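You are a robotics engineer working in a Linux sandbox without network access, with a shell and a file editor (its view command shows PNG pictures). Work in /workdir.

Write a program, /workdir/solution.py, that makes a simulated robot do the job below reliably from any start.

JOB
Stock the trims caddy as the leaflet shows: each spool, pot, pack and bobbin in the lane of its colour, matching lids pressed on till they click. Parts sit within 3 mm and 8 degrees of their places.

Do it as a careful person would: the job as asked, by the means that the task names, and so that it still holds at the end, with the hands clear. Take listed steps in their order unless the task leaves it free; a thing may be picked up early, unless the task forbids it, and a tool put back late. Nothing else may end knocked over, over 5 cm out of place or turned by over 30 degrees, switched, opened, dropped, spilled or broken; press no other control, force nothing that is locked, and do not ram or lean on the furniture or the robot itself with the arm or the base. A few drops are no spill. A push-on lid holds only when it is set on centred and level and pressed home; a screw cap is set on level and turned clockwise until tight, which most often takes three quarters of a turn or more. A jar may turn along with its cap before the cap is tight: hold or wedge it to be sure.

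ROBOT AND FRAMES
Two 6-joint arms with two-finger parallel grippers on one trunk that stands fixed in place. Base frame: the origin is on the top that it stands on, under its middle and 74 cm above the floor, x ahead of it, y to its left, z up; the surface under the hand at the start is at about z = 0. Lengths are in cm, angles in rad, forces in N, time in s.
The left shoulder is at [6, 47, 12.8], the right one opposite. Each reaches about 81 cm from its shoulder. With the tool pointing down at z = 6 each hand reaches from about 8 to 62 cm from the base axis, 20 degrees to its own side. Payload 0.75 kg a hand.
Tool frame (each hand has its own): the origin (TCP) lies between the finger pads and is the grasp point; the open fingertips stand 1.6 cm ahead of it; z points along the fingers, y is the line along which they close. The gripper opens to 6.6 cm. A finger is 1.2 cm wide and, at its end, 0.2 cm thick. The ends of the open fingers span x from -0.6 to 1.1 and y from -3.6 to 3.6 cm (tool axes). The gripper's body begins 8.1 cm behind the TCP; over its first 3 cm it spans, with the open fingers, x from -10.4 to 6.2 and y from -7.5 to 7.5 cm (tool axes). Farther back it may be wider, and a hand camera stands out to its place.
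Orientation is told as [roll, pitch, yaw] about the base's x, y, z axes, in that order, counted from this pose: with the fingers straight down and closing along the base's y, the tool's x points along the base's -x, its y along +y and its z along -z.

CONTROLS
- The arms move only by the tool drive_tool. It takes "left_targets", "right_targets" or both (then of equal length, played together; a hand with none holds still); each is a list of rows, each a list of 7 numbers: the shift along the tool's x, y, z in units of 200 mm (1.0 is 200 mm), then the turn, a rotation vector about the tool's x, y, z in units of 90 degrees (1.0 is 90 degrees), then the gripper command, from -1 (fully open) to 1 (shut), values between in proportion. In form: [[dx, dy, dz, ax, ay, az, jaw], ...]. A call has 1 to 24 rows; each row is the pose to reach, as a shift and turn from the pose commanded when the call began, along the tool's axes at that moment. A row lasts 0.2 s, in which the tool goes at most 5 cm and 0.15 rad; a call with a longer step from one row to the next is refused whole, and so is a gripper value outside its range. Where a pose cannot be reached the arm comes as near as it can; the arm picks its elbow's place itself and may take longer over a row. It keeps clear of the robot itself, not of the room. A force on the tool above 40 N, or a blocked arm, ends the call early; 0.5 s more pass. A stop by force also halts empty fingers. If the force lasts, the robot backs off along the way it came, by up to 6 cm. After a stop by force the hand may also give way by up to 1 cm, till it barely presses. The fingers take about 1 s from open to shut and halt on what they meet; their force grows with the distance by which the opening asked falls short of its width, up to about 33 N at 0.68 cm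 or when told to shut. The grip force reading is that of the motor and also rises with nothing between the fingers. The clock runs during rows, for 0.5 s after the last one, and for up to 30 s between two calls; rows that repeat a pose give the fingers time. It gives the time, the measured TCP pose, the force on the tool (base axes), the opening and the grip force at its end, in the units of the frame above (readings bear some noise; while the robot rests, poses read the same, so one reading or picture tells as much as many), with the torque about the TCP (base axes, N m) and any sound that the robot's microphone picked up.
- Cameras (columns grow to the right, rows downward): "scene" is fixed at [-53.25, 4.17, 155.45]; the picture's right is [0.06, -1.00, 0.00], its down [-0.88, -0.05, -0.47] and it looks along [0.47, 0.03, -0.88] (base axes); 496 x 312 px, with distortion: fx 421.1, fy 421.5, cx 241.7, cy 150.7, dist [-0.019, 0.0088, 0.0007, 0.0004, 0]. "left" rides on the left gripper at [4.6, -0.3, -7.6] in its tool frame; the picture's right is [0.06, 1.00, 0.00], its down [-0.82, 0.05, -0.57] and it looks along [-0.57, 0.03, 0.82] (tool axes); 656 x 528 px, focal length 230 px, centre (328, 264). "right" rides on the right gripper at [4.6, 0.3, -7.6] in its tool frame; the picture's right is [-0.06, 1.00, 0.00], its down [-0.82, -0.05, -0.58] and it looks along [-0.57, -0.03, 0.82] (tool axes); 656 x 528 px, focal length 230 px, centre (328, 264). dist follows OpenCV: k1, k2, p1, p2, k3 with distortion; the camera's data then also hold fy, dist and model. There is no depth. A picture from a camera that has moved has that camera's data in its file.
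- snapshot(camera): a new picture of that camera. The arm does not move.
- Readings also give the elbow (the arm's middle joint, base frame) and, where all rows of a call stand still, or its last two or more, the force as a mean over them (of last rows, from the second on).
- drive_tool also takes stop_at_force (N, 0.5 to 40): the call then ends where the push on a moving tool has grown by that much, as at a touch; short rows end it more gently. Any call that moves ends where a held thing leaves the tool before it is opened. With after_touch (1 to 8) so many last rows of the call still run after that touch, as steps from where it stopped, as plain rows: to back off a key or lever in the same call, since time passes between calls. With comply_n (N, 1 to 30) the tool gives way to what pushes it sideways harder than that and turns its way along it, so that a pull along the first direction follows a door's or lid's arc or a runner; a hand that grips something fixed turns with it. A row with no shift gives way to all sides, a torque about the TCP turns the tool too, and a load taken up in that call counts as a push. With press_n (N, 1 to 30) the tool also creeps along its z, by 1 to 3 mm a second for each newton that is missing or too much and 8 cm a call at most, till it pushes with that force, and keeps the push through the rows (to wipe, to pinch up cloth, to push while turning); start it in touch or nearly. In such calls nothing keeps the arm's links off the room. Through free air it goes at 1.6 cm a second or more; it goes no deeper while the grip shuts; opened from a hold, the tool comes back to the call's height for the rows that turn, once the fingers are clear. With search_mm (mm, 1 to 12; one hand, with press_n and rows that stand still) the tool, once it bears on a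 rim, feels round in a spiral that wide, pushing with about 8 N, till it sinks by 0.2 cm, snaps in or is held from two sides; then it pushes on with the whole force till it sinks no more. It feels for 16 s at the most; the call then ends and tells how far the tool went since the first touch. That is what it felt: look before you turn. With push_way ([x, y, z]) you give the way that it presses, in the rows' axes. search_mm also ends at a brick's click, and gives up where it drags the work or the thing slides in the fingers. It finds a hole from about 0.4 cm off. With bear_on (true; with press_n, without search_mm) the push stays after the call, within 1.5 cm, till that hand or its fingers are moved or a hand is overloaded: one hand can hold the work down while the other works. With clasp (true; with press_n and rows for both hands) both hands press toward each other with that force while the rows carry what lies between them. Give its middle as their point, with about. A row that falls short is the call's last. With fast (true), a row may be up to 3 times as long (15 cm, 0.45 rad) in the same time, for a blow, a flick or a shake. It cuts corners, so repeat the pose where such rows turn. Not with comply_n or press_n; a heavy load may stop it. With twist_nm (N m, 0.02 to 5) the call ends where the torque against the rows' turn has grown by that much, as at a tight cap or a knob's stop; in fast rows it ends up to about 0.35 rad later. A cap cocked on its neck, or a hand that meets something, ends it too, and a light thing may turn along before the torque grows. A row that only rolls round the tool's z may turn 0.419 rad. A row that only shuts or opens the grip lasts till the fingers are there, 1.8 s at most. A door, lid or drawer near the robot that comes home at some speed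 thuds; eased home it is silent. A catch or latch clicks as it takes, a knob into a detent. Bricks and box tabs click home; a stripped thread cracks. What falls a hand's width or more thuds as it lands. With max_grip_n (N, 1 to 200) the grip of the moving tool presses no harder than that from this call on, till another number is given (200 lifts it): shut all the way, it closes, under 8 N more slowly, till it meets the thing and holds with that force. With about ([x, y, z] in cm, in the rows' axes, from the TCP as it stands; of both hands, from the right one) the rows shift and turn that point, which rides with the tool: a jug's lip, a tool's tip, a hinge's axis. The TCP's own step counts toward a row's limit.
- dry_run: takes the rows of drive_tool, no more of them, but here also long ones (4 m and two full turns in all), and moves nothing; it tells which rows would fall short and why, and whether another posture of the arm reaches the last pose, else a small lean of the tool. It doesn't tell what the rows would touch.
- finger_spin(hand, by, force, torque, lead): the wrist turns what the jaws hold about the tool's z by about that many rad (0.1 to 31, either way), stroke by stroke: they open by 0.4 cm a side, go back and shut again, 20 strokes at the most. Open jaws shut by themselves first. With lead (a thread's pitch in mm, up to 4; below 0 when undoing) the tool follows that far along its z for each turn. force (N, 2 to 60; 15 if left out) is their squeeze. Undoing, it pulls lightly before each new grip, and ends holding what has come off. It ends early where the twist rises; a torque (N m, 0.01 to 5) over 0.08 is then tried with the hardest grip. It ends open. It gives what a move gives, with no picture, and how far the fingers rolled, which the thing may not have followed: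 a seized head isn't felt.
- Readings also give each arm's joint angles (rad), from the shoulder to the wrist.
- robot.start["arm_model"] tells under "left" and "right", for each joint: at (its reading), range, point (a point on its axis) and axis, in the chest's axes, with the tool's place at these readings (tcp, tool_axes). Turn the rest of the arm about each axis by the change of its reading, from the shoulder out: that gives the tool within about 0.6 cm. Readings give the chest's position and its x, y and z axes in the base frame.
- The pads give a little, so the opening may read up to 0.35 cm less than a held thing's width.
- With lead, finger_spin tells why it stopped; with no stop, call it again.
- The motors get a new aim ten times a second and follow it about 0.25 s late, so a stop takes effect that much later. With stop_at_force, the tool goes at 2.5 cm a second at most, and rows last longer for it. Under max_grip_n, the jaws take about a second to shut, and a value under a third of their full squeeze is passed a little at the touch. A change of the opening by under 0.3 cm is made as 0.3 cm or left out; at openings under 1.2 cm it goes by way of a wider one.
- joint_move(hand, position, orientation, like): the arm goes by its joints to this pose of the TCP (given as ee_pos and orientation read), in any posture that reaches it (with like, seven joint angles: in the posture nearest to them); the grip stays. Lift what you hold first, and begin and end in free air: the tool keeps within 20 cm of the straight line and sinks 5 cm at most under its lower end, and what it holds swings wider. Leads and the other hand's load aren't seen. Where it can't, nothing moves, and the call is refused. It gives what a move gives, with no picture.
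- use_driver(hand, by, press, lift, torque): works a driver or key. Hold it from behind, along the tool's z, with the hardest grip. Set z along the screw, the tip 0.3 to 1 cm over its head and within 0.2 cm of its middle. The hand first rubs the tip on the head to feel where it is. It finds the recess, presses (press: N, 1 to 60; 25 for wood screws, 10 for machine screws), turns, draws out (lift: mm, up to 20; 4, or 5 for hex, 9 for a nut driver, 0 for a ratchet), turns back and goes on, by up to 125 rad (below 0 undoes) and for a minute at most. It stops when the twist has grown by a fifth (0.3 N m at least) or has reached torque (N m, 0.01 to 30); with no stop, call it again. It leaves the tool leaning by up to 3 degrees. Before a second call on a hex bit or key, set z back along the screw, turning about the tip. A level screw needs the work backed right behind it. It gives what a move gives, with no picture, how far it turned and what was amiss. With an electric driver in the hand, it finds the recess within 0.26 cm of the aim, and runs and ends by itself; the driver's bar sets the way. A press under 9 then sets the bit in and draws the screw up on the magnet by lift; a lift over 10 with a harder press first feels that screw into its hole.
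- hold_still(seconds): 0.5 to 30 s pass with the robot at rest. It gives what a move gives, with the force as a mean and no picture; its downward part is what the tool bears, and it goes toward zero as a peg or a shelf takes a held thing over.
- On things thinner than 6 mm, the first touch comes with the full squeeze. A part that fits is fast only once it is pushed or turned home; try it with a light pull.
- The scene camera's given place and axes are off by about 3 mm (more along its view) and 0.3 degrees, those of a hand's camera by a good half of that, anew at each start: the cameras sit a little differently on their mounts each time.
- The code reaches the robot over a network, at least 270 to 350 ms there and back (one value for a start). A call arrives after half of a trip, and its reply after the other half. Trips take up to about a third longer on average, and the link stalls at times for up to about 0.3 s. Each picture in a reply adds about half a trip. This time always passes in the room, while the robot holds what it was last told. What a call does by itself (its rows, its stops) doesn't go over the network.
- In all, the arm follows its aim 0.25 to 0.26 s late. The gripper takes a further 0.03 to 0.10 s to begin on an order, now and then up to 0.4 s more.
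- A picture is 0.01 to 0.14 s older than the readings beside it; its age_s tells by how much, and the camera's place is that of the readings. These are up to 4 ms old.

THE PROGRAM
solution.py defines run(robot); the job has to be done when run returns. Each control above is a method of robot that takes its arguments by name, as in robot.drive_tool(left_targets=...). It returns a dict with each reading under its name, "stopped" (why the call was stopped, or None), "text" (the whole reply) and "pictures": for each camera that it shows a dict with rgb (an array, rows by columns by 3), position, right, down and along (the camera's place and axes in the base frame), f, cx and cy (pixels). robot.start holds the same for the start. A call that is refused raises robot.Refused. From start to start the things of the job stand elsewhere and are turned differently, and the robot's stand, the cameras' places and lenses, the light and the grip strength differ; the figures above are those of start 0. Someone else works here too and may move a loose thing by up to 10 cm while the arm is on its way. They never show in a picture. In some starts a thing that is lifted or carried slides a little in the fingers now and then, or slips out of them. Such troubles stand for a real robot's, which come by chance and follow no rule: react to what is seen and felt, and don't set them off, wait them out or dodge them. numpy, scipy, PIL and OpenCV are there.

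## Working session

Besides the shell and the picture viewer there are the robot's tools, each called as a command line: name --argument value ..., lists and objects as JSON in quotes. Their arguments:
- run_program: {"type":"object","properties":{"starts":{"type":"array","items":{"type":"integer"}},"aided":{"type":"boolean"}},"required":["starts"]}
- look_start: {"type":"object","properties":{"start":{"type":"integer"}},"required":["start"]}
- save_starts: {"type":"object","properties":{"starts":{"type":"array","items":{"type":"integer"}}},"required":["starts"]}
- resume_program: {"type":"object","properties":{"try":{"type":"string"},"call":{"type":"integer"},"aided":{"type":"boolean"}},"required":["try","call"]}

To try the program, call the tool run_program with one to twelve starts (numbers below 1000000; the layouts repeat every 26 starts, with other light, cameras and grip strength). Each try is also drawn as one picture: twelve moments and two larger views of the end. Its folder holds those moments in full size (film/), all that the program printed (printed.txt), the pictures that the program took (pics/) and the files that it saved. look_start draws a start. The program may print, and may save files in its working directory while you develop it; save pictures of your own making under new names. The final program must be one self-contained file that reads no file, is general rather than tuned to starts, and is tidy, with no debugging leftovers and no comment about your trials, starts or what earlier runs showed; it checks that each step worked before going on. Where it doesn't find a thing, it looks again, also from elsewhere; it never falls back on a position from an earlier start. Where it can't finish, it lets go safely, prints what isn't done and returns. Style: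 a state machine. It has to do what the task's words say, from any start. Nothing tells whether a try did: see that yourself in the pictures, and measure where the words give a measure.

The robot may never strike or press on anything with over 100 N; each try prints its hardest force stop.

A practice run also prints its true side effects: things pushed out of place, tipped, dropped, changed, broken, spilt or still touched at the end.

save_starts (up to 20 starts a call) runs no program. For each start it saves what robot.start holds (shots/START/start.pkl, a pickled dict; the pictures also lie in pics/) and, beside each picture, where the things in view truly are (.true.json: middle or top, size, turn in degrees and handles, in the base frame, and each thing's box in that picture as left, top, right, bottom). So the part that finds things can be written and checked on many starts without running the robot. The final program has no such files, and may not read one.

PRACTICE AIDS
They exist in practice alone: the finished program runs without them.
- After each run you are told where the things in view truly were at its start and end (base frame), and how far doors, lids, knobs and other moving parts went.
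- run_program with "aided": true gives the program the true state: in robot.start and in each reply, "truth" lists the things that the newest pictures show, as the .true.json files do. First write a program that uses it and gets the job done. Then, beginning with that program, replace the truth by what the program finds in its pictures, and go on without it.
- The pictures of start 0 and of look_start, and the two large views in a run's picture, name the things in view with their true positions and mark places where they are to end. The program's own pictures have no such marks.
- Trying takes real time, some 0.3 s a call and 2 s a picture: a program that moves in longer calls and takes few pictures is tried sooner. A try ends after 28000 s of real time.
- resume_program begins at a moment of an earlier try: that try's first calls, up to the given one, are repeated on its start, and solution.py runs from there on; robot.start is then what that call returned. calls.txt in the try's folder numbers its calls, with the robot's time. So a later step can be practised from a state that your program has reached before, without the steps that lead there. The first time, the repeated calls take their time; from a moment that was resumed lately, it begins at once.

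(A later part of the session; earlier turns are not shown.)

```bash
cd /workdir; cat src/h_planning.py; cat src/e_arm.py
```

```text
# ---------------------------------------------------------------- planning grasps and paths

JOINT_LIMITS = np.array([[-2.9, -0.75, 0.25, -2.9, 0.2, -2.9], [2.9, 1.15, 2.8, 2.9, 2.12, 2.9]])
# A finger's sections: z, least and greatest x, least and greatest distance outside the pad.
FINGER_SECTIONS = np.array([[-8.1, -2.3, 2.8, 0.2, 2.7], [-5.5, -2.4, 3.1, 0.4, 2.7], [-4.0, -2.15, 2.4, 0.5, 2.5],
                            [-3.0, -1.8, 1.9, 0.4, 2.2], [-1.0, -1.11, 1.33, 0.25, 1.41], [1.67, -0.18, 0.77, 0, 0.3]])
GRIP_HEIGHTS = {"bobbin": (0.1,), "pot": (0.4,), "lid": (0.1,), "pack": (1.0, 0.0, -1.0), "spool": (1.7, 0.5)}
STANDOFF, TRANSFER = 7.5, 6.0


def hand_model():
    """Points all over the shut hand, the way each goes as it opens, and how far each should keep from things."""
    finger = []
    for z in (1.67, 1.1, 0.5, -0.2, -1, -2, -3, -4, -5.5, -7):
        near, far, inner, outer = (np.interp(z, FINGER_SECTIONS[:, 0], column) for column in FINGER_SECTIONS[:, 1:].T)
        finger.append(grid(np.linspace(near, far, 3), [inner, outer], [z]))
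    finger = np.vstack(finger)
    body = np.vstack([grid(span(low[0], high[0], 2.3), span(low[1], high[1], 2.3), [low[2], high[2]])
                      for low, high in HAND_BOXES])
    points = np.vstack([finger, finger * (1, -1, 1), body])
    ways = np.repeat([0.5, -0.5, 0], [len(finger), len(finger), len(body)])[:, None] * (0, 1, 0)
    return points, ways, 0.12 + 0.08 * (FINGER_TIP - points[:, 2])


HAND_POINTS, HAND_WAYS, HAND_MARGINS = hand_model()


def room(points, margins, bodies, cap):
    """For the table and each body near, the least spare distance of each set of points, up to cap."""
    spare = [np.minimum((points[..., 2] - margins).min(1), cap)]
    reach = cap + margins.max()
    lows, highs = points.min(0) - reach, points.max(0) + reach
    for body in bodies:
        skin = body.skin()
        near = ((lows < skin.max(0)) & (highs > skin.min(0))).all(1)
        if near.any():
            spare.append(np.minimum((body.distance(points[:, near]) - margins[near]).min(1), cap))
    return spare


def limb_room(arm, q, bodies, cap):
    bend, elbow, wrist = arm.joint_points(q)
    points = np.stack([bend] + [elbow + share * (wrist - elbow) for share in np.linspace(0, 1, 6)], 1)
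    return room(points, np.r_[6.5, [4.5] * 6], bodies, cap)


def clearances(arm, q, openings, bodies, cap, load=None):
    """The room that the hand, the arm and the points of a load have at each set of joint angles."""
    tools = arm.calibration.pose(q)
    hand = carry(tools, HAND_POINTS + np.reshape(openings, (-1, 1, 1)) * HAND_WAYS)
    spare = room(hand, HAND_MARGINS, bodies, cap) + limb_room(arm, q, bodies, cap)
    if load is not None:
        spare += room(carry(tools, load), np.zeros(len(load)), bodies, cap)
    return np.array(spare)


def strain(q):
    """How ill a posture suits fine work; infinite where the joints cannot go."""
    _, lift, elbow, roll, bend, twist = np.moveaxis(q, -1, 0)
    excesses = [(0.8 - elbow) / 0.2, (-0.2 - lift) / 0.25, (0.7 - bend) / 0.3, (bend - 1.85) / 0.2, abs(roll) / 1.5,
                abs(twist) / 2.2]
    inside = ((q > JOINT_LIMITS[0]) & (q < JOINT_LIMITS[1])).all(-1)
    return np.where(inside, sum(np.maximum(excess, 0) ** 2 for excess in excesses), np.inf)


@dataclass
class Grips:
    """Ways to hold a part: the tool's pose in the part's frame, the width held and how little each is liked."""

    poses: np.ndarray
    widths: np.ndarray
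    costs: np.ndarray

    @classmethod
    def of(cls, kind):
        rows = []
        leans = np.radians([10, 20, 30, 38, 45, 52, 60, 70, 80, 90, 120, 135])
        for axis, height, lean, depth in product((1, 0) if kind == "pack" else (1,), GRIP_HEIGHTS[kind],
                                                 np.r_[0, leans, -leans], (1.3, 0.75)):
            steep = abs(lean) > 0.6
            if steep or depth > 1:
                R = aim((1 - axis) * np.pi / 2, lean)
                cost = 0.5 * (axis == 0) + 0.7 * (GRIP_HEIGHTS[kind][0] - height) + 1.5 * (steep and depth > 1)
                rows.append((frame(R, height * UP - R @ (FINGER_MIDDLE, 0, depth)), 2 * SHAPES[kind].half[axis], cost))
        return cls(*map(np.array, zip(*rows)))

    @classmethod
    def pressing(cls):
        """Ways to stand the shut fingertips on the middle of a lid."""
        turns = aim(0, np.radians([0, 10, -10, 20, -20, 30, -30]))
        top = (SHAPES["lid"].half[2] + 0.2) * UP
        return cls(frame(turns, top - turns @ (FINGER_MIDDLE, 0, FINGER_TIP)), *np.zeros((2, len(turns))))

    def single(self, index):
        return Grips(self.poses[[index]], self.widths[[index]], self.costs[[index]])

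    def openings(self):
        return np.minimum(self.widths + 1.4 * (self.widths > 0), OPEN)


def symmetries(kind):
    """The turns that leave a part looking the same."""
    turns = turn(2, np.arange(2) * np.pi if kind == "pack" else np.arange(24) * np.pi / 12)
    return frame(np.vstack([turns, OVER @ turns]) if kind in ("bobbin", "spool") else turns)


def reach_for(scene, arm, part, pose, grips, seating=False, shunned=()):
    """For each grip, the cost of the best tool pose at which it holds the part so posed, and the part's turn for it."""
    turned = pose @ symmetries(part.kind)
    tools = turned[None] @ grips.poses[:, None]
    leans = np.pi - slant(tools)
    costs = np.where(leans < 1.3, (leans / 0.8) ** 2, np.inf)
    if seating:
        costs += (leans / 0.5) ** 2 + (np.maximum(leans - 0.5, 0) / 0.12) ** 2
    for failed in shunned:
        costs += 3 * np.exp(-(step_between(failed, tools) ** 2 / np.repeat([9, 0.2], 3)).sum(-1))
    live = np.nonzero(np.isfinite(costs))
    T = tools[live]
    joints = arm.calibration.joints(np.array([T, T @ shift(z=-STANDOFF), shift(z=STANDOFF) @ T]))
    unbroken = np.ptp(joints, axis=0).max(-1) < 1.0
    costs[live] += np.where(unbroken, strain(joints[0]) + 0.35 * (strain(joints[1]) + strain(joints[2])), np.inf)
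    joints, live = joints[:, np.isfinite(costs[live])], np.nonzero(np.isfinite(costs))
    if joints.size:
        bodies = scene.obstacles(part)
        spare = np.vstack([clearances(arm, joints[0], grips.openings()[live[0]], bodies, 0.7)]
                          + [np.array(limb_room(arm, q, bodies, 1.7)) - 1 for q in joints[1:]])
        crowding = 2 * ramp(spare, 0.7, 0) ** 2 + 30 * np.maximum(-spare, 0)
        costs[live] += np.where(spare.min(0) > -0.35, crowding.sum(0), np.inf)
    return costs.min(1), turned[costs.argmin(1)]


def free_spots(scene, part, near, count):
    """Clear, level places to set a part down, close to the given points and spread apart."""
    spots = grid(span(12, 48, 2), span(-48, 48, 2), [0.0])
    floors = scene.floor(spots[:, None] + circle(0, 0, 0, 4.2, 12)[:, :3])
    spots[:, 2] = floors[:, 0]
    bodies = scene.obstacles(part)
    spare = np.min([body.distance(spots + 1.0 * UP) for body in bodies if body.shape is not BOARD], 0)
    costs = sum(np.linalg.norm(spots - point, axis=1) for point in near) - 2 * np.minimum(spare, 10)
    costs[(np.ptp(floors, axis=1) > 0) | (spare < 5.5)] = np.inf
    chosen = []
    while len(chosen) < count and np.isfinite(costs).any():
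        chosen.append(spots[costs.argmin()])
        costs[np.linalg.norm(spots - chosen[-1], axis=1) < 9] = np.inf
    return chosen


def resting_poses(scene, part, spots, upright):
    turns = attitudes(part.kind, 4)[0 if upright else 1]
    if part.kind == "pack" and not upright:
        turns = np.vstack([turns, turn(2, np.pi) @ turns])
    return [scene.rest(part.shape, frame(R, spot)) for spot in spots for R in turns]


@dataclass
class Move:
    """Which arm takes a part, with which grip from which side, and where it sets it down (None for its seat)."""

    arm: Arm
    grip: Grips
    side: np.ndarray
    rest: np.ndarray
    cost: float

    def tool(self, pose):
        return pose @ self.side @ self.grip.poses[0]


def plan_move(scene, part):
    """The first move on the cheapest way to a part's seat, by way of rests on the table where that helps."""
    grips, seat = Grips.of(part.kind), scene.caddy.pose @ part.seat

    def options(pose, **details):
        return [reach_for(scene, arm, part, pose, grips, **details) for arm in scene.arms]

    poses = [part.pose, seat]
    stops = [options(part.pose, shunned=part.failed_grasps), options(seat, seating=True)]
    spots = free_spots(scene, part, [part.pose[:3, 3], seat[:3, 3]], 9)
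    levels = [], resting_poses(scene, part, spots, True), resting_poses(scene, part, spots[:4], False)
    for moves, rests in enumerate(levels, 1):
        poses += rests
        stops += [options(pose) for pose in rests]
        table = np.array([[costs for costs, _ in stop] for stop in stops])
        links = table[:, None] + table[None] + grips.costs + TRANSFER
        onward = np.where(np.arange(len(stops)) == 1, 0, np.inf)
        for _ in range(moves):
            totals = links[0] + onward[:, None, None]
            onward = np.minimum(onward, (links.min((2, 3)) + onward).min(1))
        totals[0] = np.inf
        if totals.min() < (moves + 1) * (TRANSFER + 2):
            break
    if not np.isfinite(totals.min()):
        return None
    stop, arm, grip = np.unravel_index(totals.argmin(), totals.shape)
    return Move(scene.arms[arm], grips.single(grip), invert(part.pose) @ stops[0][arm][1][grip],
                None if stop == 1 else poses[stop], table[stop, arm, grip])


def plan_press(scene, lid):
    """The arm and the lean of its fingers that are best for pressing on a lid."""
    grips = Grips.pressing()
    options = [reach_for(scene, arm, lid, lid.pose, grips, seating=True) for arm in scene.arms]
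    table = np.array([costs for costs, _ in options])
    if not np.isfinite(table.min()):
        raise Setback("it cannot be reached to press it")
    arm, grip = np.unravel_index(table.argmin(), table.shape)
    return Move(scene.arms[arm], grips.single(grip), invert(lid.pose) @ options[arm][1][grip], None, table.min())


def any_rest(scene, arm, part, grip):
    """The best pose at which a part can be set down from the grip that it is held in; upright if possible."""
    spots = free_spots(scene, part, [arm.pose[:3, 3]], 8)
    for upright in (True, False):
        options = [reach_for(scene, arm, part, pose, grip) for pose in resting_poses(scene, part, spots, upright)]
        costs, turned = min(options, key=lambda option: option[0][0], default=([np.inf], None))
        if np.isfinite(costs[0]):
            return turned[0]
    raise Setback("there is nowhere to set it down")


def plan_path(scene, arm, goal, load=None):
    """Legs of joint angles that take the tool up as far as is needed, across and down to the goal."""
    bodies, start, end = scene.obstacles() + scene.other(arm).links(), arm.pose, arm.calibration.joints(goal)
    if not np.isfinite(strain(end)):
        raise Setback("a pose is out of reach")

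    def rise(pose, q, height):
        """Joint angles straight up from a pose, as far toward a height as the arm can go."""
        steps = arm.calibration.joints(frame(p=span(0, max(height - pose[2, 3], 0), 1.5)[1:, None] * UP) @ pose)
        path = np.vstack([q, steps])
        good = np.isfinite(strain(steps)) & (abs(np.diff(path, axis=0)).max(1) < 0.25)
        return path[:1 + np.cumprod(good).sum()]

    def between(*corners):
        return np.vstack([np.linspace(a, b, int(abs(b - a).max() / 0.025) + 2) for a, b in zip(corners, corners[1:])])

    best, lowest = (-np.inf, None), min(start[2, 3], goal[2, 3])
    for tucked, height in product((False, True), lowest + np.array([0, 2, 4, 7, 10, 14, 19])):
        up, down = rise(start, arm.q, height), rise(goal, end, height)[::-1]
        tuck = [np.r_[q[0], 0, 1.3, q[3:]] for q in (up[-1], down[0]) if tucked]
        legs = up, between(up[-1], *tuck, down[0]), down
        ends = clearances(arm, np.array([arm.q, end]), arm.gap, bodies, 1.3, load).min(0)
        spare = [clearances(arm, leg, arm.gap, bodies, 1.3, load).min() for leg in legs]
        slack = min(spare[0] - min(ends[0], 0.4) + 0.15, spare[1] - 1.2, spare[2] - min(ends[1], 0.4) + 0.15)
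        best = max(best, (slack, [up[1:], np.array(tuck + [down[0]]), down[1:]]), key=lambda pair: pair[0])
        if slack >= 0:
            break
    if best[0] < -1.0:
        raise Setback("there is no clear path")
    return best[1]


def travel(scene, arm, goal, load=None):
    arm.anchor()
    for leg in plan_path(scene, arm, goal, load):
        if len(leg):
            arm.follow(leg - arm.sag)


def vantages(scene, arm, point, count, away):
    """Tool poses from which the camera looks at a point from well apart sides."""
    turns = aim(*grid(np.arange(12) * np.pi / 6, [0.1, 0.35, 0.6], np.arange(4) * np.pi / 2).T)
    tools = frame(turns, point - turns @ (4.0, 0, away - 7.6))
    q = arm.calibration.joints(tools)
    costs = strain(q) + 0.3 * abs(q - arm.q).max(1)
    tools, q, costs = (values[costs < 7] for values in (tools, q, costs))
    if len(q):
        costs[clearances(arm, q, OPEN, scene.obstacles() + scene.other(arm).links(), 2).min(0) < 1.5] = np.inf
    sides, chosen = unit((tools @ arm.mount)[:, :3, 3] - point), []
    while len(chosen) < count and np.isfinite(costs).any():
        best = costs.argmin()
        chosen.append(tools[best])
        costs = costs + 8 * ramp(np.linalg.norm(sides - sides[best], axis=1), 0.7, 0)
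    return chosen


# ---------------------------------------------------------------- driving an arm

OPEN = 6.6
# Half the play that friction leaves between each joint and its command.
PLAY = np.array([2.3, 13.0, 6.5, 3.0, 3.5, 4.0]) / 1000
# How hard each joint pulls toward its command, in N cm per rad.
STIFFNESS = np.array([43, 265, 227, 20, 55, 10]) * 100.0
# The hand behind the fingers, as opposite corners of boxes in the tool frame: rail, bracket, camera and motor.
HAND_BOXES = np.array([[[-2.3, -7.5, -10.5], [2.3, 7.5, -8.1]], [[-10.8, -2.1, -13.0], [-3.5, 2.1, -9.6]],
                       [[3.2, -2.5, -11.2], [6.2, 2.5, -7.9]], [[-3.3, -3.3, -17.0], [3.3, 3.3, -12.0]]])


class Setback(Exception):
    """A step did not work out."""


class Arm:
    def __init__(self, robot, side):
        self.robot, self.side, self.shoulder = robot, side, SHOULDERS[side]
        self.calibration = Calibration(side)
        self.opening, self.adrift, self.clicked = OPEN, True, False
        self.note(robot.start)
        self.command, self.sag = self.q, np.zeros(6)
        picture = robot.start["pictures"][side]
        axes = Rotation.from_matrix(np.array([picture[k] for k in ("right", "down", "along")]).T).as_matrix()
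        self.mount = invert(self.pose) @ frame(axes, picture["position"])
        self.table_colour = table_colour([picture["rgb"]])

    def note(self, reply):
        turned = Rotation.from_euler("xyz", reply[self.side + "_orientation"]).as_matrix()
        self.q = arm_joints(self.shoulder, frame(turned @ DOWNWARD, reply[self.side + "_ee_pos"]))
        self.gap = reply[self.side + "_finger_gap"]
        self.force = np.array(reply[self.side + "_wrist_force"])
        self.listen(reply)

    def listen(self, reply):
        self.clicked |= any(sound in str(reply.get("heard")) for sound in ("snap", "click"))

    @property
    def pose(self):
        return self.calibration.pose(self.q)

    @property
    def holding(self):
        return self.opening == 0 and self.gap > 0.5

    def joint_points(self, q):
        """The bend in the upper arm, the elbow and the wrist."""
        elbow, wrist, _ = arm_chain(self.shoulder, q)
        bend = elbow - (turn(2, q[..., 0]) @ turn(1, q[..., 1]))[..., 0] * UPPER_ARM[0]
        return bend, elbow, wrist

    def links(self):
        bend, elbow, wrist = self.joint_points(self.q)
        fingers = [[-2.4, -6, -8], [3.1, 6, FINGER_TIP]]
        boxes = [Body(Block(*(high - low) / 2), self.pose @ shift(*(high + low) / 2))
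                 for low, high in np.vstack([HAND_BOXES, [fingers]])]
        return [link(self.shoulder, bend, 4.0), link(bend, wrist, 4.5)] + boxes

    def picture(self):
        reply = self.robot.snapshot(camera=self.side)
        self.listen(reply)
        return reply["pictures"][self.side]

    def play(self, path, touching=False, **options):
        """Run through joint angles, a row each. A stop is a setback, unless the tool is meant to touch."""
        before = self.q
        way = path[-1] - (path[-3] if len(path) > 2 else self.command)
        for k in range(0, len(path), 24):
            chunk = np.asarray(path[k:k + 24])
            steps = step_between(arm_chain(self.shoulder, self.command)[2], arm_chain(self.shoulder, chunk)[2])
            rows = np.c_[steps[:, :3] / 20, steps[:, 3:] / (np.pi / 2), np.full(len(steps), 1 - 2 * self.opening / OPEN)]
            reply = self.robot.drive_tool(**{self.side + "_targets": rows.tolist()}, **options)
            self.note(reply)
            if reply["stopped"] or "press_n" in options:
                self.adrift = True
                if "left the tool" in str(reply["stopped"]):
                    self.gap = 0.0
                if touching:
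                    return
                raise Setback(reply["stopped"].split(";")[0])
            self.command = chunk[-1]
        trail, moved = self.q - self.command, self.q - before
        trust = np.where(moved * way > 0, np.clip(abs(moved) / 0.004, 0, 0.6) + np.clip(abs(moved) / 0.2, 0, 0.4), 0)
        self.sag = self.sag + trust * (trail + np.sign(moved) * PLAY - self.sag)
        self.sag = np.clip(self.sag, trail - PLAY - 0.002, trail + PLAY + 0.002)

    def anchor(self):
        """Make the commanded pose known again after a call has left it in doubt, by sending the arm to where it is."""
        if self.adrift:
            self.command, self.adrift = self.q - self.sag, False
            T = arm_chain(self.shoulder, self.command)[2]
            angles = Rotation.from_matrix(T[:3, :3] @ DOWNWARD).as_euler("xyz")
            self.note(self.robot.joint_move(hand=self.side, position=T[:3, 3].tolist(), orientation=angles.tolist()))

    def follow(self, corners, speed=3.0, **options):
        """Glide through a list of joint angles at up to speed cm a row, easing in and out."""
        corners = np.vstack([self.command, corners])
        dense = np.vstack([corners[:1]] + [np.linspace(a, b, 21)[1:] for a, b in zip(corners, corners[1:])])
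        poses = arm_chain(self.shoulder, dense)[2]
        steps = step_between(poses[:-1], poses[1:])
        efforts = np.max([np.linalg.norm(steps[:, :3], axis=1) / speed,
                          np.linalg.norm(steps[:, 3:], axis=1) / min(0.125, 0.06 * speed),
                          abs(np.diff(dense, axis=0)).max(1) / 0.14], 0)
        progress = np.r_[0, np.cumsum(efforts + 1e-9)]
        count = int(np.ceil(progress[-1])) + (2 if progress[-1] > 1 else 0)
        paces = np.minimum(1, 0.4 * np.minimum(np.arange(count) + 1, count - np.arange(count)))
        while paces.sum() < progress[-1]:
            paces = np.insert(paces, len(paces) // 2, 1)
        marks = np.cumsum(paces) * progress[-1] / paces.sum()
        self.play(np.array([np.interp(marks, progress, joint) for joint in dense.T]).T, **options)

    def line(self, start, end):
        """Joint angles along the straight way between two tool poses."""
        step = step_between(start, end)
        count = int(max(np.linalg.norm(step[:3]) / 1.5, np.linalg.norm(step[3:]) / 0.1)) + 1
        path = self.calibration.joints(start @ nudge(np.linspace(0, 1, count + 1)[1:, None] * step))
        if not np.isfinite(path).all():
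            raise Setback("a pose is out of reach")
        return path

    def lead(self, goal, start):
        """The command that brings the joints from start to goal in spite of their friction."""
        way = goal - start
        return goal - np.where(abs(way) > 0.0007, self.sag - np.sign(way) * PLAY, self.q - self.command)

    def slide(self, target, speed=1.5, **options):
        """Move the tool along a straight line."""
        self.anchor()
        path = self.line(self.pose, target)
        self.follow([self.lead(q, before) for q, before in zip(path, np.vstack([self.q, path]))], speed, **options)

    def settle(self, target):
        """Close the gap that friction leaves between the tool and its target."""
        for _ in range(2):
            if distance(self.pose, target) > 0.18 and self.force[2] < 9:
                self.slide(target, 0.3)

    def grip(self, opening, force=200):
        self.anchor()
        self.opening = opening
        self.play([self.command], max_grip_n=force)

    def feel(self):
        """Feel round for the way down with what the hand holds."""
        self.play([self.command] * 5, True, press_n=4, search_mm=3, push_way=(-self.pose[2, :3]).tolist())
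        self.anchor()

    def push(self, forces):
        """Push straight down with one force after another until something clicks or gives, then ease off."""
        self.anchor()
        rest, sag, height = self.command, self.sag, self.pose[2, 3]
        levers = (self.calibration.pose(self.q + 1e-5 * np.eye(6))[:, 2, 3] - height) / 1e-5
        for force in forces:
            if not (self.clicked or self.adrift or self.pose[2, 3] < height - 0.8):
                self.play(np.linspace(self.command, rest - force * levers / STIFFNESS, 4)[1:], True)
        if not self.adrift:
            self.play(np.linspace(self.command, rest, 5)[1:], True)
        self.sag = sag
        self.anchor()
```

```bash
cd /workdir; cat dev/lib.py; cat dev/devhook.py; cat dev/tr.py; cat dev/mk_seat.py; cat dev/t_seat2.py; cat dev/ed.py
```

```text
import glob,sys,pickle,time,os
sys.path.insert(0,'/workdir/dev')
for _f in sorted(glob.glob('/workdir/src/*.py')): exec(compile(open(_f).read(),_f,'exec'))
from mont import mont
np.set_printoptions(suppress=True,linewidth=170,precision=2)
def ori2R(o): return Rotation.from_euler('xyz',o).as_matrix()@DOWNWARD
class FakeArm:
    def __init__(s,side): s.side=side; s.calibration=Calibration(side); s.mount=None
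    def take(s,r,pic):
        T=frame(ori2R(r[s.side+'_orientation']),r[s.side+'_ee_pos']); s.q=arm_joints(SHOULDERS[s.side],T); s.gap=r[s.side+'_finger_gap']
        if s.mount is None:
            U,_,V=np.linalg.svd(np.array([pic['right'],pic['down'],pic['along']]).T); s.mount=invert(T)@frame(U@V,pic['position'])
def load_views(run):
    L=[e for e in pickle.load(open(f'/workdir/runs/{run}/log.pkl','rb')) if 'pic' in e]; arms={s:FakeArm(s) for s in SHOULDERS}; V=[]
    for s in arms:
        P=[e['pic']['rgb'] for e in L if e['side']==s][:2]
        if P: arms[s].table_colour=table_colour(P)
    for e in L:
        a=arms[e['side']]; a.take(e['r'],e['pic']); v=View(a,e['pic']); v.tag=e['tag']; v.truth=e.get('truth'); V.append(v)
    return arms,V
PAL=np.array([[160,160,160],[0,0,0],[200,100,255],[80,200,80],[0,140,200],[255,0,0]],np.uint8)
def bgr(v,k=1,gamma=1):
    im=np.ascontiguousarray(v.rgb[...,::-1])
    if gamma!=1: im=(255*(im/255.)**gamma).astype(np.uint8)
    return cv2.resize(im,None,fx=k,fy=k,interpolation=cv2.INTER_CUBIC) if k!=1 else im
def dots(im,v,X,k=1,col=(0,255,0),r=0):
    u,d=v.project(X)
    for a in u[d>1]:
        if abs(a).max()<3000: cv2.circle(im,tuple(np.rint((a+.5)*k-.5).astype(int).tolist()),r,col,-1)
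    return im
def readlog(run):
    L=[]; f=open(f'/workdir/runs/{run}/log.pkl','rb')
    while True:
        try: L.append(pickle.load(f))
        except (EOFError,pickle.UnpicklingError): return L
def getpic(run,e):
    side=e['args']['camera']; p=dict(e['r']['pictures'][side]); 
    if p['rgb'] is None:
        im=cv2.imread(f"/workdir/runs/{run}/pics/{e['n']:03d}_{side}.png"); p['rgb']=None if im is None else np.ascontiguousarray(im[...,::-1])
    else: p['rgb']=cv2.imdecode(np.frombuffer(p['rgb'],np.uint8),1)
    return side,p
def noted(run,tags):
    """(note, view) pairs for notes that follow a snapshot"""
    out=[]
    for e in readlog(run):
        if e['kind']=='start' or e['kind']=='drive_tool': last=e['r']
        if e['kind']=='snapshot': snap,at=e,last
        if e['kind']=='note' and e['tag'] in tags:
            side,p=getpic(run,snap)
            if p['rgb'] is None: continue
            a=FakeArm(side); a.mount=e['mount']; a.calibration=Calibration(side,e['cal']); a.table_colour=e['colour']; a.take(at,p); out.append((e,View(a,p)))
    return out
def draw(v,shape,pose,k=4,size=130,gamma=.8):
    im=bgr(v,k,gamma); P,_=shape.outline(carry(invert(pose),v.eye[None])[0]); dots(im,v,carry(pose,P),k,(0,255,0),1 if k>3 else 0)
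    c=np.clip(v.project(pose[:3,3])[0],size//2,v.size-size//2).astype(int); return im[(c[1]-size//2)*k:(c[1]+size//2)*k,(c[0]-size//2)*k:(c[0]+size//2)*k]
def commands(run):
    out=[]; C={}
    for e in readlog(run):
        r=e.get('r')
        rd=lambda s: frame(ori2R(r[s+'_orientation']),r[s+'_ee_pos'])
        if e['kind']=='start':
            for s in SHOULDERS: C[s]=rd(s)
        if e['kind']=='joint_move': C[e['args']['hand']]=frame(ori2R(e['args']['orientation']),e['args']['position'])
        if e['kind']=='drive_tool':
            s='left' if 'left_targets' in e['args'] else 'right'; row=np.array(e['args'][s+'_targets'][-1]); C[s]=C[s]@nudge(np.r_[row[:3]*20,row[3:6]*np.pi/2])
            if r['stopped']: C[s]=rd(s)
            out.append(dict(side=s,n=e['n'],qc=arm_joints(SHOULDERS[s],C[s]),q=arm_joints(SHOULDERS[s],rd(s)),C=C[s],T=rd(s),r=r,args=e['args']))
    return out
NAMES={'bobbin':'%s plastic bobbin','pot':'%s ring pot','lid':'%s pot lid','pack':'%s hook tape pack','spool':'%s trims spool'}
def load_cal(s):
    arms,V=load_views('010_start%d'%s); C=pickle.load(open('/workdir/dev/cal%d.pkl'%s,'rb'))
    for k,a in arms.items(): a.calibration=Calibration(k,C['cal'][k][0]); a.mount=C['cal'][k][1]
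    for v in V: v.locate()
    cad=Caddy(); cad.pose=C['cad']; boards=[Board(),Board()]
    for b,p in zip(boards,C['boards']): b.pose=p
    c=C['truth']['trims caddy']; W=cad.pose@invert(frame(turn(2,np.radians(c['yaw'])),c['centre'][:2]+[1.8]))
    T={(k,col):(carry(W,np.array([C['truth'][n%col]['centre']]))[0],C['truth'][n%col]) for k,n in NAMES.items() for col in COLOURS if n%col in C['truth']}
    return arms,V,cad,boards,T
def load_scene(s):
    arms,V,cad,boards,T=load_cal(s); sc=Scene.__new__(Scene); sc.caddy=cad; sc.boards=boards; sc.parts=[Part(k,c) for k in KINDS for c in COLOURS]; sc.arms=[]
    for side in('right','left'):
        a=Arm.__new__(Arm); a.side=side; a.shoulder=SHOULDERS[side]; a.calibration=arms[side].calibration; a.mount=arms[side].mount; a.opening=OPEN; a.gap=OPEN
        a.q=a.command=a.calibration.joints(frame(aim(0),(32,42*np.sign(a.shoulder[1]),22))); sc.arms.append(a)
    vs=[v for v in V if v.tag!='start']
    for v in vs:
        for b in STAND: v.blank(v.clear,carry(b.pose,b.shape.skin))
    sc.leaflet=Leaflet(); sc.leaflet.pose=sc.leaflet.search(vs,[v.mask() for v in vs],(40,62),(-18,18)); sc.cloth=Heap(vs)
    return sc,vs,T
class Shell: pass
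def restore(d,cloth=None):
    """A Scene from a dump."""
    sc=Scene.__new__(Scene); sc.arms=[]
    for side in('right','left'):
        a=Arm.__new__(Arm); a.side=side; a.shoulder=SHOULDERS[side]; o,a.mount,a.table_colour,a.q,a.gap=d['arms'][side]; a.calibration=Calibration(side,o); a.command=a.q; a.opening=OPEN; a.sag=np.zeros(6); sc.arms.append(a)
    sc.parts=[Part(k,c) for k in KINDS for c in COLOURS]
    for p,(P,s) in zip(sc.parts,d['parts']): p.pose,p.seated=P,s
    sc.caddy=Caddy(); sc.caddy.pose=d['caddy']; sc.boards=[]
    for P in d['boards']: b=Board(); b.pose=P; sc.boards.append(b)
    sc.leaflet=Leaflet(); sc.leaflet.pose=d['leaflet']; sc.cloth=None
    if cloth: sc.cloth=Heap.__new__(Heap); sc.cloth.__dict__.update(cloth)
    return sc
def run_views(run,pick=lambda n,state:True):
    """Yields (view, scene, dump); survey views get the calibration from after the survey."""
    L=readlog(run); after=next((e for e in L if e.get('tag')=='state' and e['state']=='choose'),None); cloth=next((e['cloth'] for e in L if e.get('tag')=='cloth'),None); state=None
    for e in L:
        if e['kind']=='snapshot': snap=e
        if e.get('tag')=='state': state=e['state']
        if e.get('tag')=='view' and pick(e['n'],state):
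            d=dict(e,state=state)
            if state=='survey' and after: d.update({k:after[k] for k in('caddy','boards','leaflet','parts')},arms={s:after['arms'][s][:3]+e['arms'][s][3:] for s in SHOULDERS})
            sc=restore(d,cloth); side,p=getpic(run,snap); a=sc.arms[side=='left']; a.picture=lambda:p
            v=sc.look(a); v.n=e['n']; v.truth={t['name']:t for t in snap['r'].get('truth') or []}; v.run=run
            v.part=None if d['part'] is None else sc.parts[d['part']]
            v.load=[Body(v.part.shape,v.tool@d['hold'])] if d['hold'] is not None and v.part and state in('carry','insert','press','set_down','grasp') else []
            yield v,sc,d
def one_view(run,n): return next(run_views(run,lambda k,s:k==n))
def held_view(h):
    v=View.__new__(View); v.__dict__.update(h['view'])
    for k in('rgb','kinds','clear'): setattr(v,k,cv2.imdecode(getattr(v,k),cv2.IMREAD_UNCHANGED))
    return v
def held_err(h,pose):
    """z error in mm, tilt estimate and true tilt, xy error"""
    t=h['t']
    if not t: return None
    c=carry(h['W'],np.array([t['centre']]))[0]; s=np.degrees(slant(pose)); tt=t['tilt']
    return (pose[:3,3]-c)*10,min(s,180-s),min(tt,180-tt)
def jac(sh,q):
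    T=arm_chain(sh,q)[2]; J=np.zeros((6,6))
    for i in range(6):
        d=np.zeros(6); d[i]=1e-5; T2=arm_chain(sh,q+d)[2]; s=step_between(T,T2)/1e-5
        J[:3,i]=T[:3,:3]@s[:3]/100; J[3:,i]=T[:3,:3]@s[3:]
    return J
def seat_groups(runs):
    for run in runs:
        for g in pickle.load(open(f'/workdir/dev/seat/{run}.pkl','rb')):
            g['views']=[held_view(dict(view=v)) for v in g['views']]; yield g,restore(g['dump'])
import pickle,time,os,traceback
np.set_printoptions(suppress=True,linewidth=170,precision=2)
_print=print
TRACE=open('trace.txt','w') if os.path.basename(os.getcwd())[:3].isdigit() else open('/dev/null','w')
def trace(*a): _print(*a,file=TRACE,flush=True)
def print(*a):
    trace('>>>',*a)
    if 'in place' not in a[0]: _print(*a)
class Rec:
    def __init__(s,robot):
        s.robot=robot; s.start=robot.start; s.Refused=robot.Refused; s.last={k:v for k,v in robot.start.items() if k!='pictures'}; s.n=0; s.truth={}; s.npic=0
        s.f=open('log.pkl','wb'); s.put(dict(kind='start',r=robot.start)); globals()['REC']=s; s.see(robot.start)
    def see(s,r):
        for t in r.get('truth') or []: s.truth[t['name']]=dict(t,n=s.n)
    def put(s,e): pickle.dump(e,s.f); s.f.flush()
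    def note(s,**k): s.put(dict(kind='note',n=s.n,**k))
    def save(s): s.f.close()
    def __getattr__(s,name):
        def call(**k):
            r=getattr(s.robot,name)(**k); s.n+=1; s.see(r)
            if name!='snapshot': s.last=r
            e=dict(r); e.pop('text',None)
            if r.get('stopped') or r.get('heard'): trace('   #%d'%s.n,name,r.get('stopped'),r.get('heard'))
            if name=='snapshot': e['pictures']={c:{a:(cv2.imencode('.jpg',b,[cv2.IMWRITE_JPEG_QUALITY,97,cv2.IMWRITE_JPEG_SAMPLING_FACTOR,cv2.IMWRITE_JPEG_SAMPLING_FACTOR_444])[1].tobytes() if a=='rgb' else b) for a,b in p.items()} for c,p in r['pictures'].items()}
            s.put(dict(kind=name,n=s.n,args=k,r=e)); return r
        return call
_NAMES={'bobbin':'%s plastic bobbin','pot':'%s ring pot','lid':'%s pot lid','pack':'%s hook tape pack','spool':'%s trims spool'}
def _true(part):
    t=REC.truth.get(_NAMES[part.kind]%part.colour); c=REC.truth.get('trims caddy')
    if not t or not c: return ''
    e=carry(invert(frame(turn(2,np.radians(c['yaw'])),c['centre'][:2]+[1.8])@part.seat),np.array([t['centre']]))[0]
    return 'true %s %s|%d'%('seat' if np.hypot(*e[:2])<2 else 'at',e.round(1) if np.hypot(*e[:2])<2 else t['centre'],t['tilt'])
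def _dump(job):
    sc=job.scene
    return dict(arms={a.side:(a.calibration.offsets,a.mount,a.table_colour,a.q,a.gap) for a in sc.arms},caddy=sc.caddy.pose,boards=[b.pose for b in sc.boards],leaflet=sc.leaflet.pose,parts=[(p.pose,p.seated) for p in sc.parts],part=job.part and sc.parts.index(job.part),hold=job.hold,place=job.place,arm=job.arm.side)
def _wrap_state(name):
    f=getattr(Job,name)
    def g(self):
        globals()['JOB']=self; REC.note(tag='state',state=name,**_dump(self))
        trace('[%d %.0fs] %s'%(REC.n,REC.last['t'],name),self.part.name if self.part and name in('approach','seek','press') else '',_true(self.part) if self.part and name in('approach','release','choose','seek','press') else '')
        try: r=f(self)
        except Setback: raise
        except Exception: trace(traceback.format_exc()); raise
        if name=='survey' and self.scene.cloth: REC.note(tag='cloth',cloth=self.scene.cloth.__dict__)
        return r
    setattr(Job,name,g)
for _n in('wake','survey','choose','seek','approach','grasp','carry','set_down','insert','press','release','find_caddy','inspect','recover','finish'):
    if hasattr(Job,_n): _wrap_state(_n)
def _wrap(name,after,owner=None):
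    f=getattr(owner,name) if owner else globals()[name]
    def g(*a,**k):
        r=f(*a,**k); after(r,*a,**k); return r
    if owner: setattr(owner,name,g)
    else: globals()[name]=g
_mm=np.array([10,10,10,57.3,57.3,57.3])
_wrap('look',lambda v,sc,a:(setattr(v,'n',REC.n),REC.note(tag='view',**_dump(JOB))),Scene)
_wrap('track',lambda f,sc,p,v:trace('   track #%d %.2f/%d'%(v[-1].n,f.support,f.count),(step_between(p.pose,f.pose)*_mm).round(1)))
_wrap('fit_held',lambda f,p,v,h:trace('   held #%d %.2f/%d'%(v.n,f.support,f.count),(step_between(v.tool@h,f.pose)*_mm).round(1),_true(p)))
_wrap('is_seated',lambda r,sc,p,v:trace('   seated? %s %s'%(p.name,[w.n for w in v]),r,_true(p)))
_wrap('sight',lambda f,l,v,m,P,d:trace('   %s #%d %.2f/%d'%(type(l).__name__,v.n,f.support,f.count),(step_between(P,f.pose)*_mm).round(1)),Landmark)
_wrap('plan_move',lambda m,sc,p:m and trace('   plan',m.arm.side,'cost %.1f lean %.0f'%(m.cost,180-np.degrees(slant(m.tool(p.pose)))),'grip',m.grip.poses[0][:3,3],'%.0f'%(180-np.degrees(slant(m.grip.poses[0]))),'rest',None if m.rest is None else (m.rest[:3,3].round(),round(np.degrees(slant(m.rest))))))
_wrap('identify',lambda r,sc,ps,c,s:r and trace('   found',r[0].name,'%.2f'%r[1].support,r[1].pose[:3,3],'%.0f'%np.degrees(slant(r[1].pose)),_true(r[0])))
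_wrap('fit_mount',lambda m,v:trace('   mount',m[:3,3]))
def _slid(r,a,T,speed=1.5,**k):
    if speed<=.5: trace('      slide #%d z %.2f'%(REC.n,T[2,3]),((a.pose-T)[:3,3]*10).round(1),a.force,'gap',a.gap)
_wrap('slide',_slid,Arm)
_wrap('feel',lambda r,a:trace('      feel',a.pose[:3,3],a.force),Arm)
_push,_play=Arm.push,Arm.play
def _pushed(a,F):
    z=a.pose[2,3]; P=a.pose
    def play(path,*x,**k): _play(a,path,*x,**k); trace('      push #%d'%REC.n,((a.pose-P)[:3,3]*10).round(1),a.force,a.clicked)
    trace('      PUSH',F,a.force); a.play=play
    try: _push(a,F)
    finally: del a.play
Arm.push=_pushed
import sys,re
run,a,b=sys.argv[1],int(sys.argv[2]),int(sys.argv[3]); n=0
for l in open(f'/workdir/runs/{run}/trace.txt'):
    m=re.search(r'#(\d+)|^\[(\d+) ',l)
    if m: n=int(m[1] or m[2])
    if a<=n<=b and not('Caddy' in l and len(sys.argv)<5) and 'Board' not in l: print(re.sub(r' +',' ',l.rstrip())[:140])
exec(open('/workdir/dev/lib.py').read())
# groups of views (one state call) with the truth about every seat
def pack(v):
    d={k:x for k,x in v.__dict__.items() if k not in('arm','truth','part','load')}
    for k in('rgb','kinds','clear'): d[k]=cv2.imencode('.png',d[k])[1]
    return d
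for run in sys.argv[1:]:
    if os.path.exists(f'dev/seat/{run}.pkl'): continue
    L=readlog(run); truth={}; at={}; grp={}; g=0
    for e in L:
        if e.get('tag')=='state': g+=1
        if e['kind']=='snapshot':
            for t in e['r'].get('truth') or []: truth[t['name']]=dict(t,n=e['n'])
            at[e['n']]=dict(truth); grp[e['n']]=g
    G={}
    for v,sc,d in run_views(run,lambda n,s:s in('release','inspect','seek','press')):
        T=at[v.n]; c=T['trims caddy']; W=invert(frame(turn(2,np.radians(c['yaw'])),c['centre'][:2]+[1.8])); st={}
        for p in sc.parts:
            t=T.get(NAMES[p.kind]%p.colour)
            if t: st[p.name]=(carry(invert(p.seat)@W,np.array([t['centre']]))[0],min(t['tilt'],180-t['tilt']),v.n-t['n'])
        x=G.setdefault(grp[v.n],dict(run=run,state=d['state'],views=[])); x['views'].append(pack(v)); x['dump']=d; x['true']=st; x['n']=v.n
    os.makedirs('dev/seat',exist_ok=True); pickle.dump(list(G.values()),open(f'dev/seat/{run}.pkl','wb')); print(run,len(G),[ (g['state'][0],len(g['views'])) for g in G.values() if g['state']!='release'])
exec(open('/workdir/dev/lib.py').read())
def steady(sc,views):
    out=[]
    for v in views:
        if np.linalg.norm(v.eye-sc.caddy.pose[:3,3])>36: continue
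        f=sc.caddy.sight(v,v.mask(sc.known()),sc.caddy.pose,.25)
        if f.support>.3 and f.count>60: out.append(v.moved(sc.caddy.pose@invert(f.pose)))
    return out
import collections; C=collections.Counter()
_fo=fit_outline; FITS=[]
def fit_outline(*a,**k): f=_fo(*a,**k); FITS.append(f); return f
for g,sc in seat_groups(sys.argv[1:]):
    if g['state']=='press': continue
    V=steady(sc,g['views'])
    for i,p in enumerate(sc.parts):
        if g['state']=='release' and i!=g['dump']['part']: continue
        if g['state']=='seek' and i!=g['dump']['part'] and (p.pose is not None): continue
        if p.name not in g['true']: continue
        if p.kind=='pot' and np.linalg.norm(g['true'].get(p.colour+' lid',[np.ones(3)*9])[0])<1: continue
        if p.kind=='lid' and not sc.part('pot',p.colour).seated: continue
        e,t,age=g['true'][p.name]; ok=np.linalg.norm(e)<.31 and t<8; FITS.clear(); r=is_seated(sc,p,V); C[g['state'][:3],bool(ok),bool(r)]+=1
        if r!=ok:
            b=max(FITS,key=lambda f:f.support) if FITS else None
            print(g['run'],g['n'],g['state'],p.name,'true',ok,e.round(1),t,b and '%.2f/%d down %.2f'%(b.support,b.count,FITS[-1].support),b and (step_between(sc.caddy.pose@p.seat,b.pose)*[10,10,10,57,57,57]).round())
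print(sorted(C.items()))
def sub(f,a,b,n=1):
    f='/workdir/src/'+f if '/' not in f else f
    s=open(f).read(); assert s.count(a)>=1,(f,a); open(f,'w').write(s.replace(a,b) if n==0 else s.replace(a,b,n))
def block(f,start,end,new):
    """Replace from the line that begins with start up to (not including) the one that begins with end."""
    f='/workdir/src/'+f if '/' not in f else f
    s=open(f).read(); a=s.index(start); b=s.index(end,a+1) if end else len(s); open(f,'w').write(s[:a]+new+s[b:])
```

```bash
cd /workdir; cat runs/021_start28/printed.txt; grep -n "black bobbin" runs/021_start28/trace.txt | head -40
```

```text
black bobbin: a pose is out of reach
pink bobbin: practice drop
black bobbin: there is no clear path
black bobbin: there is no clear path
black bobbin: there is no clear path
black bobbin: there is no clear path
black bobbin: there is no clear path
black bobbin: there is no clear path
black bobbin: there is no clear path
black bobbin: there is no clear path
white bobbin: practice drop
black pot: practice drop
pink pot: practice drop
white pot: practice drop
black pack: practice drop
white pot: it is not where it was
black lid: practice drop
pink pack: practice drop
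white pack: practice drop
pink pack: it is not where it was
black spool: practice drop
pink lid: practice drop
pink lid: there is no way to take it to its place
pink spool: practice drop
pink lid: it is not pressed home
pink lid: it is not pressed home
pink lid: it is not pressed home
pink spool: stopped in row 6 (left hand): the held thing left the tool
white spool: practice drop
Not done: black bobbin, white pot, pink lid, white lid
53:   found black bobbin 0.81 [ 13.34 -27.46   0.33] 0 true at [13.8, -27.6, 0.5]|0
66:[67 139s] approach black bobbin true at [13.8, -27.6, 0.5]|0
77:   DROP black bobbin 1.2 6.0
78:>>> black bobbin: a pose is out of reach
81:[82 196s] seek black bobbin true at [16.8, 14.9, 1.3]|90
87:   seated? black bobbin [84] False true at [16.8, 14.9, 1.2]|90
113:   seated? black bobbin [112, 114, 116, 118] False true at [16.8, 14.9, 1.2]|90
115:   found black bobbin 0.68 [16.25 15.24  1.07] 88 true at [16.8, 14.9, 1.2]|90
117:[118 266s] approach black bobbin true at [16.8, 14.9, 1.2]|90
131:[136 307s] approach black bobbin true at [16.7, 20.0, 1.2]|90
140:>>> black bobbin: there is no clear path
143:>>> black bobbin: there is no clear path
146:>>> black bobbin: there is no clear path
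149:>>> black bobbin: there is no clear path
152:>>> black bobbin: there is no clear path
155:>>> black bobbin: there is no clear path
158:>>> black bobbin: there is no clear path
161:>>> black bobbin: there is no clear path
995:>>> Not done: black bobbin, white pot, pink lid, white lid
```

```bash
cd /workdir; python dev/tr.py 021_start28 66 145; echo; grep -n -B8 "out of reach" runs/021_start39/trace.txt | cut -c1-150; grep -n -B8 "out of reach" runs/021_start57/trace.txt | cut -c1-150; grep -l "out of reach\|no clear path" runs/0[12]*/trace.txt
```

```text
 found black spool 0.89 [42.66 32.67 3.78] 0 true at [43.2, 32.5, 3.7]|0
 found black pack 0.79 [36.81 35.99 2.85] 0 true at [37.3, 35.8, 2.9]|0
 found black pot 0.54 [ 47.35 -34.07 2.31] 1 true at [47.7, -34.2, 2.5]|0
 found black lid 0.73 [ 35.05 -27.87 1.31] 2 true at [35.5, -28.0, 1.3]|0
 found black bobbin 0.81 [ 13.34 -27.46 0.33] 0 true at [13.8, -27.6, 0.5]|0
 found black pot 0.54 [ 47.35 -34.07 2.35] 1 true at [47.7, -34.2, 2.5]|0
 found pink spool 0.80 [38.15 19.84 3.73] 0 true at [38.7, 19.7, 3.7]|0
 found pink lid 0.68 [ 31.52 -35.07 1.33] 0 true at [32.0, -35.2, 1.3]|0
 found pink pack 0.74 [23.76 26.8 2.79] 0 true at [24.3, 26.6, 2.9]|0
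 found pink pot 0.59 [ 43.57 -20.63 2.41] 0 true at [44.0, -20.8, 2.5]|0
 found pink bobbin 0.69 [ 26.8 -17.56 1.3 ] 0 true at [27.3, -17.7, 1.3]|0
 found white lid 0.71 [ 37.63 -17.36 1.34] 1 true at [38.1, -17.5, 1.3]|0
 found white pot 0.66 [ 29.22 -22.96 2.39] 1 true at [29.7, -23.1, 2.5]|0
 found white spool 0.77 [47.29 22.86 3.73] 0 true at [47.8, 22.7, 3.7]|0
 found white pack 0.71 [27.05 37.98 2.85] 0 true at [27.6, 37.8, 2.9]|0
 found white bobbin 0.73 [ 11.3 -33.61 0.59] 1 true at [11.8, -33.8, 0.5]|0
[67 139s] choose
[67 139s] approach black bobbin true at [13.8, -27.6, 0.5]|0
 plan right cost 2.7 lean 0 grip [0.29 0. 1.4 ] 0 rest None
 track #70 0.86/89 [ 0.2 0.1 1.6 -0.4 0. -0. ]
 track #72 0.87/179 [ 0.1 -0.4 0.8 0.1 -0.1 -0.1]
[72 178s] grasp
 slide #74 z 1.97 [0.8 0.1 1.1] [0.6 0.9 2.6] gap 4.11
 held #78 0.81/67 [ 0.7 -0.1 0.6 -0. 0. 0. ] true at [13.9, -27.6, 6.1]|1
[78 188s] carry
 held #80 0.64/67 [ 0.2 -0.1 -0.3 0.1 0. -0. ] true seat [0.1 0.2 6.8]|1
 DROP black bobbin 1.2 6.0
>>> black bobbin: a pose is out of reach
[82 196s] recover
[82 196s] choose true at [16.8, 14.9, 1.3]|90
[82 196s] seek black bobbin true at [16.8, 14.9, 1.3]|90
 seated? black bobbin [84] False true at [16.8, 14.9, 1.2]|90
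[92 219s] choose true at [16.8, 14.9, 1.2]|90
[92 219s] approach pink bobbin true at [27.3, -17.7, 1.3]|0
 plan right cost 1.7 lean 0 grip [0.29 0. 1.4 ] 0 rest None
 track #94 0.71/89 [-0.3 -0.8 0.3 0. -0. 0. ]
 track #96 0.74/179 [-0.1 0. 0.3 0.3 -0.2 -0. ]
[96 228s] grasp
 slide #98 z 2.75 [0.7 1.3 0.9] [0.9 1. 2.8] gap 4.11
 held #102 0.73/67 [ 0.8 -0.1 1.3 0. -0.4 0. ] true at [27.3, -17.7, 6.8]|0
[102 237s] carry
 held #104 0.71/67 [ 0.1 -0. -0.3 -0.1 0.3 0. ] true seat [0.3 0. 7.6]|0
 DROP pink bobbin 0.2 2.5
>>> pink bobbin: practice drop
[108 249s] recover
[110 253s] choose true seat [-0.1 -0. 0. ]|0
[110 253s] seek pink bobbin true seat [-0.1 -0. 0. ]|0
 seated? black bobbin [112, 114, 116, 118] False true at [16.8, 14.9, 1.2]|90
 seated? pink bobbin [112, 114, 116, 118] True true seat [-0.1 -0. 0. ]|0
 found black bobbin 0.68 [16.25 15.24 1.07] 88 true at [16.8, 14.9, 1.2]|90
[118 266s] choose true seat [-0.1 -0. 0. ]|0
[118 266s] approach black bobbin true at [16.8, 14.9, 1.2]|90
 plan left cost 0.5 lean 0 grip [-1.3 0. 0.39] 90 rest (array([16., 20., 1.]), 90)
 track #121 0.75/78 [-0.3 -0.5 -2.1 0.5 -1.5 -0. ]
 track #123 0.74/159 [-0.1 -1. 0.4 0.6 0.1 -0. ]
[123 282s] grasp
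 slide #125 z 2.53 [-0.2 -1.1 0. ] [ 0.4 -0.6 1.9] gap 4.11
 held #129 0.86/41 [-0.6 0. 0.5 0. -0.2 0. ] true at [16.7, 14.9, 6.9]|90
[129 291s] carry
 held #131 0.90/41 [-0. 0. -0. -0. -0.1 0. ] true at [16.5, 19.7, 5.2]|91
[131 296s] set_down
 slide #133 z 2.39 [1.1 1.3 1.3] [-0.7 1.3 12.6] gap 2.52
[136 307s] choose true at [16.7, 20.0, 1.2]|90
[136 307s] approach black bobbin true at [16.7, 20.0, 1.2]|90
 plan left cost 10.2 lean 52 grip [1.03 0. 0.95] 38 rest None
 track #138 0.78/70 [ 0.1 -0.2 -0.1 -0.8 -0.3 0. ]
 track #140 0.77/136 [-0.3 -0.1 -0.1 0.4 -0.5 -0. ]
[140 314s] grasp
 slide #142 z 2.35 [0.8 0.2 0.7] [-0.7 -0.2 2.3] gap 4.11

794-   track #721 0.68/253 [-0.1  0.3  0.   0.3  0.2  0.1]
795-[721 1474s] grasp  
796-      slide #723 z 6.84 [ 0.9  0.6 -1.1] [1.6 0.  2.2] gap 5.01
797-   held #727 0.75/102 [ 0.9 -0.   0.1 -0.5  0.4 -0. ] true at [43.6, 19.6, 9.1]|1
798-[727 1484s] carry  
799-   held #730 0.74/102 [-0.  0. -0.  0.  0.  0.] true seat [-0.  -0.1  8.1]|1
800-   Caddy #730 0.65/242 [-0.5  0.2  0.3 -0.1 -0.  -0. ]
801-   DROP pink spool 4.0 6.7
802:>>> pink spool: a pose is out of reach
520-   track #544 0.71/289 [-0.3 -0.1  0.3 -0.2 -0.  -0. ]
521-[544 1236s] grasp  
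522-      slide #546 z 2.92 [-0.8  0.1 -0.8] [-0.5  0.9  1.5] gap 5.5
523-   held #550 0.71/94 [-0.2 -0.1 -0.4  0.1  0.2 -0. ] true at [36.1, -36.9, 7.2]|1
524-[550 1246s] carry  
525-   held #552 0.58/95 [-0.   0.   0.5 -0.1 -0.4  0. ] true seat [-0.1  0.   7.5]|1
526-   Caddy #552 0.75/459 [ 0.2 -0.3 -0.2  0.  -0.2 -0.1]
527-   DROP pink lid 4.0 6.0
528:>>> pink lid: a pose is out of reach
--
976-   track #986 0.74/254 [-0.3  0.   0.6 -0.2 -0.5 -0. ]
977-[986 2103s] grasp  
978-      slide #988 z 6.84 [ 0.4 -0.2 -0.3] [-0.3 -0.4  2.7] gap 4.99
979-   held #992 0.77/100 [ 0.1  0.1 -0.3  0.1  0.6 -0. ] true at [35.9, 27.0, 9.5]|1
980-[992 2113s] carry  
981-   held #994 0.75/100 [-0.2 -0.   0.2 -0.2  0.1  0. ] true seat [-0.1 -0.1  7.5]|1
982-   Caddy #994 0.60/264 [ 1.   0.1  0.1 -0.1  0.1  0.1]
983-   DROP pink spool 1.2 7.3
984:>>> pink spool: a pose is out of reach
runs/020_start36/trace.txt
runs/021_start28/trace.txt
runs/021_start39/trace.txt
runs/021_start57/trace.txt
```

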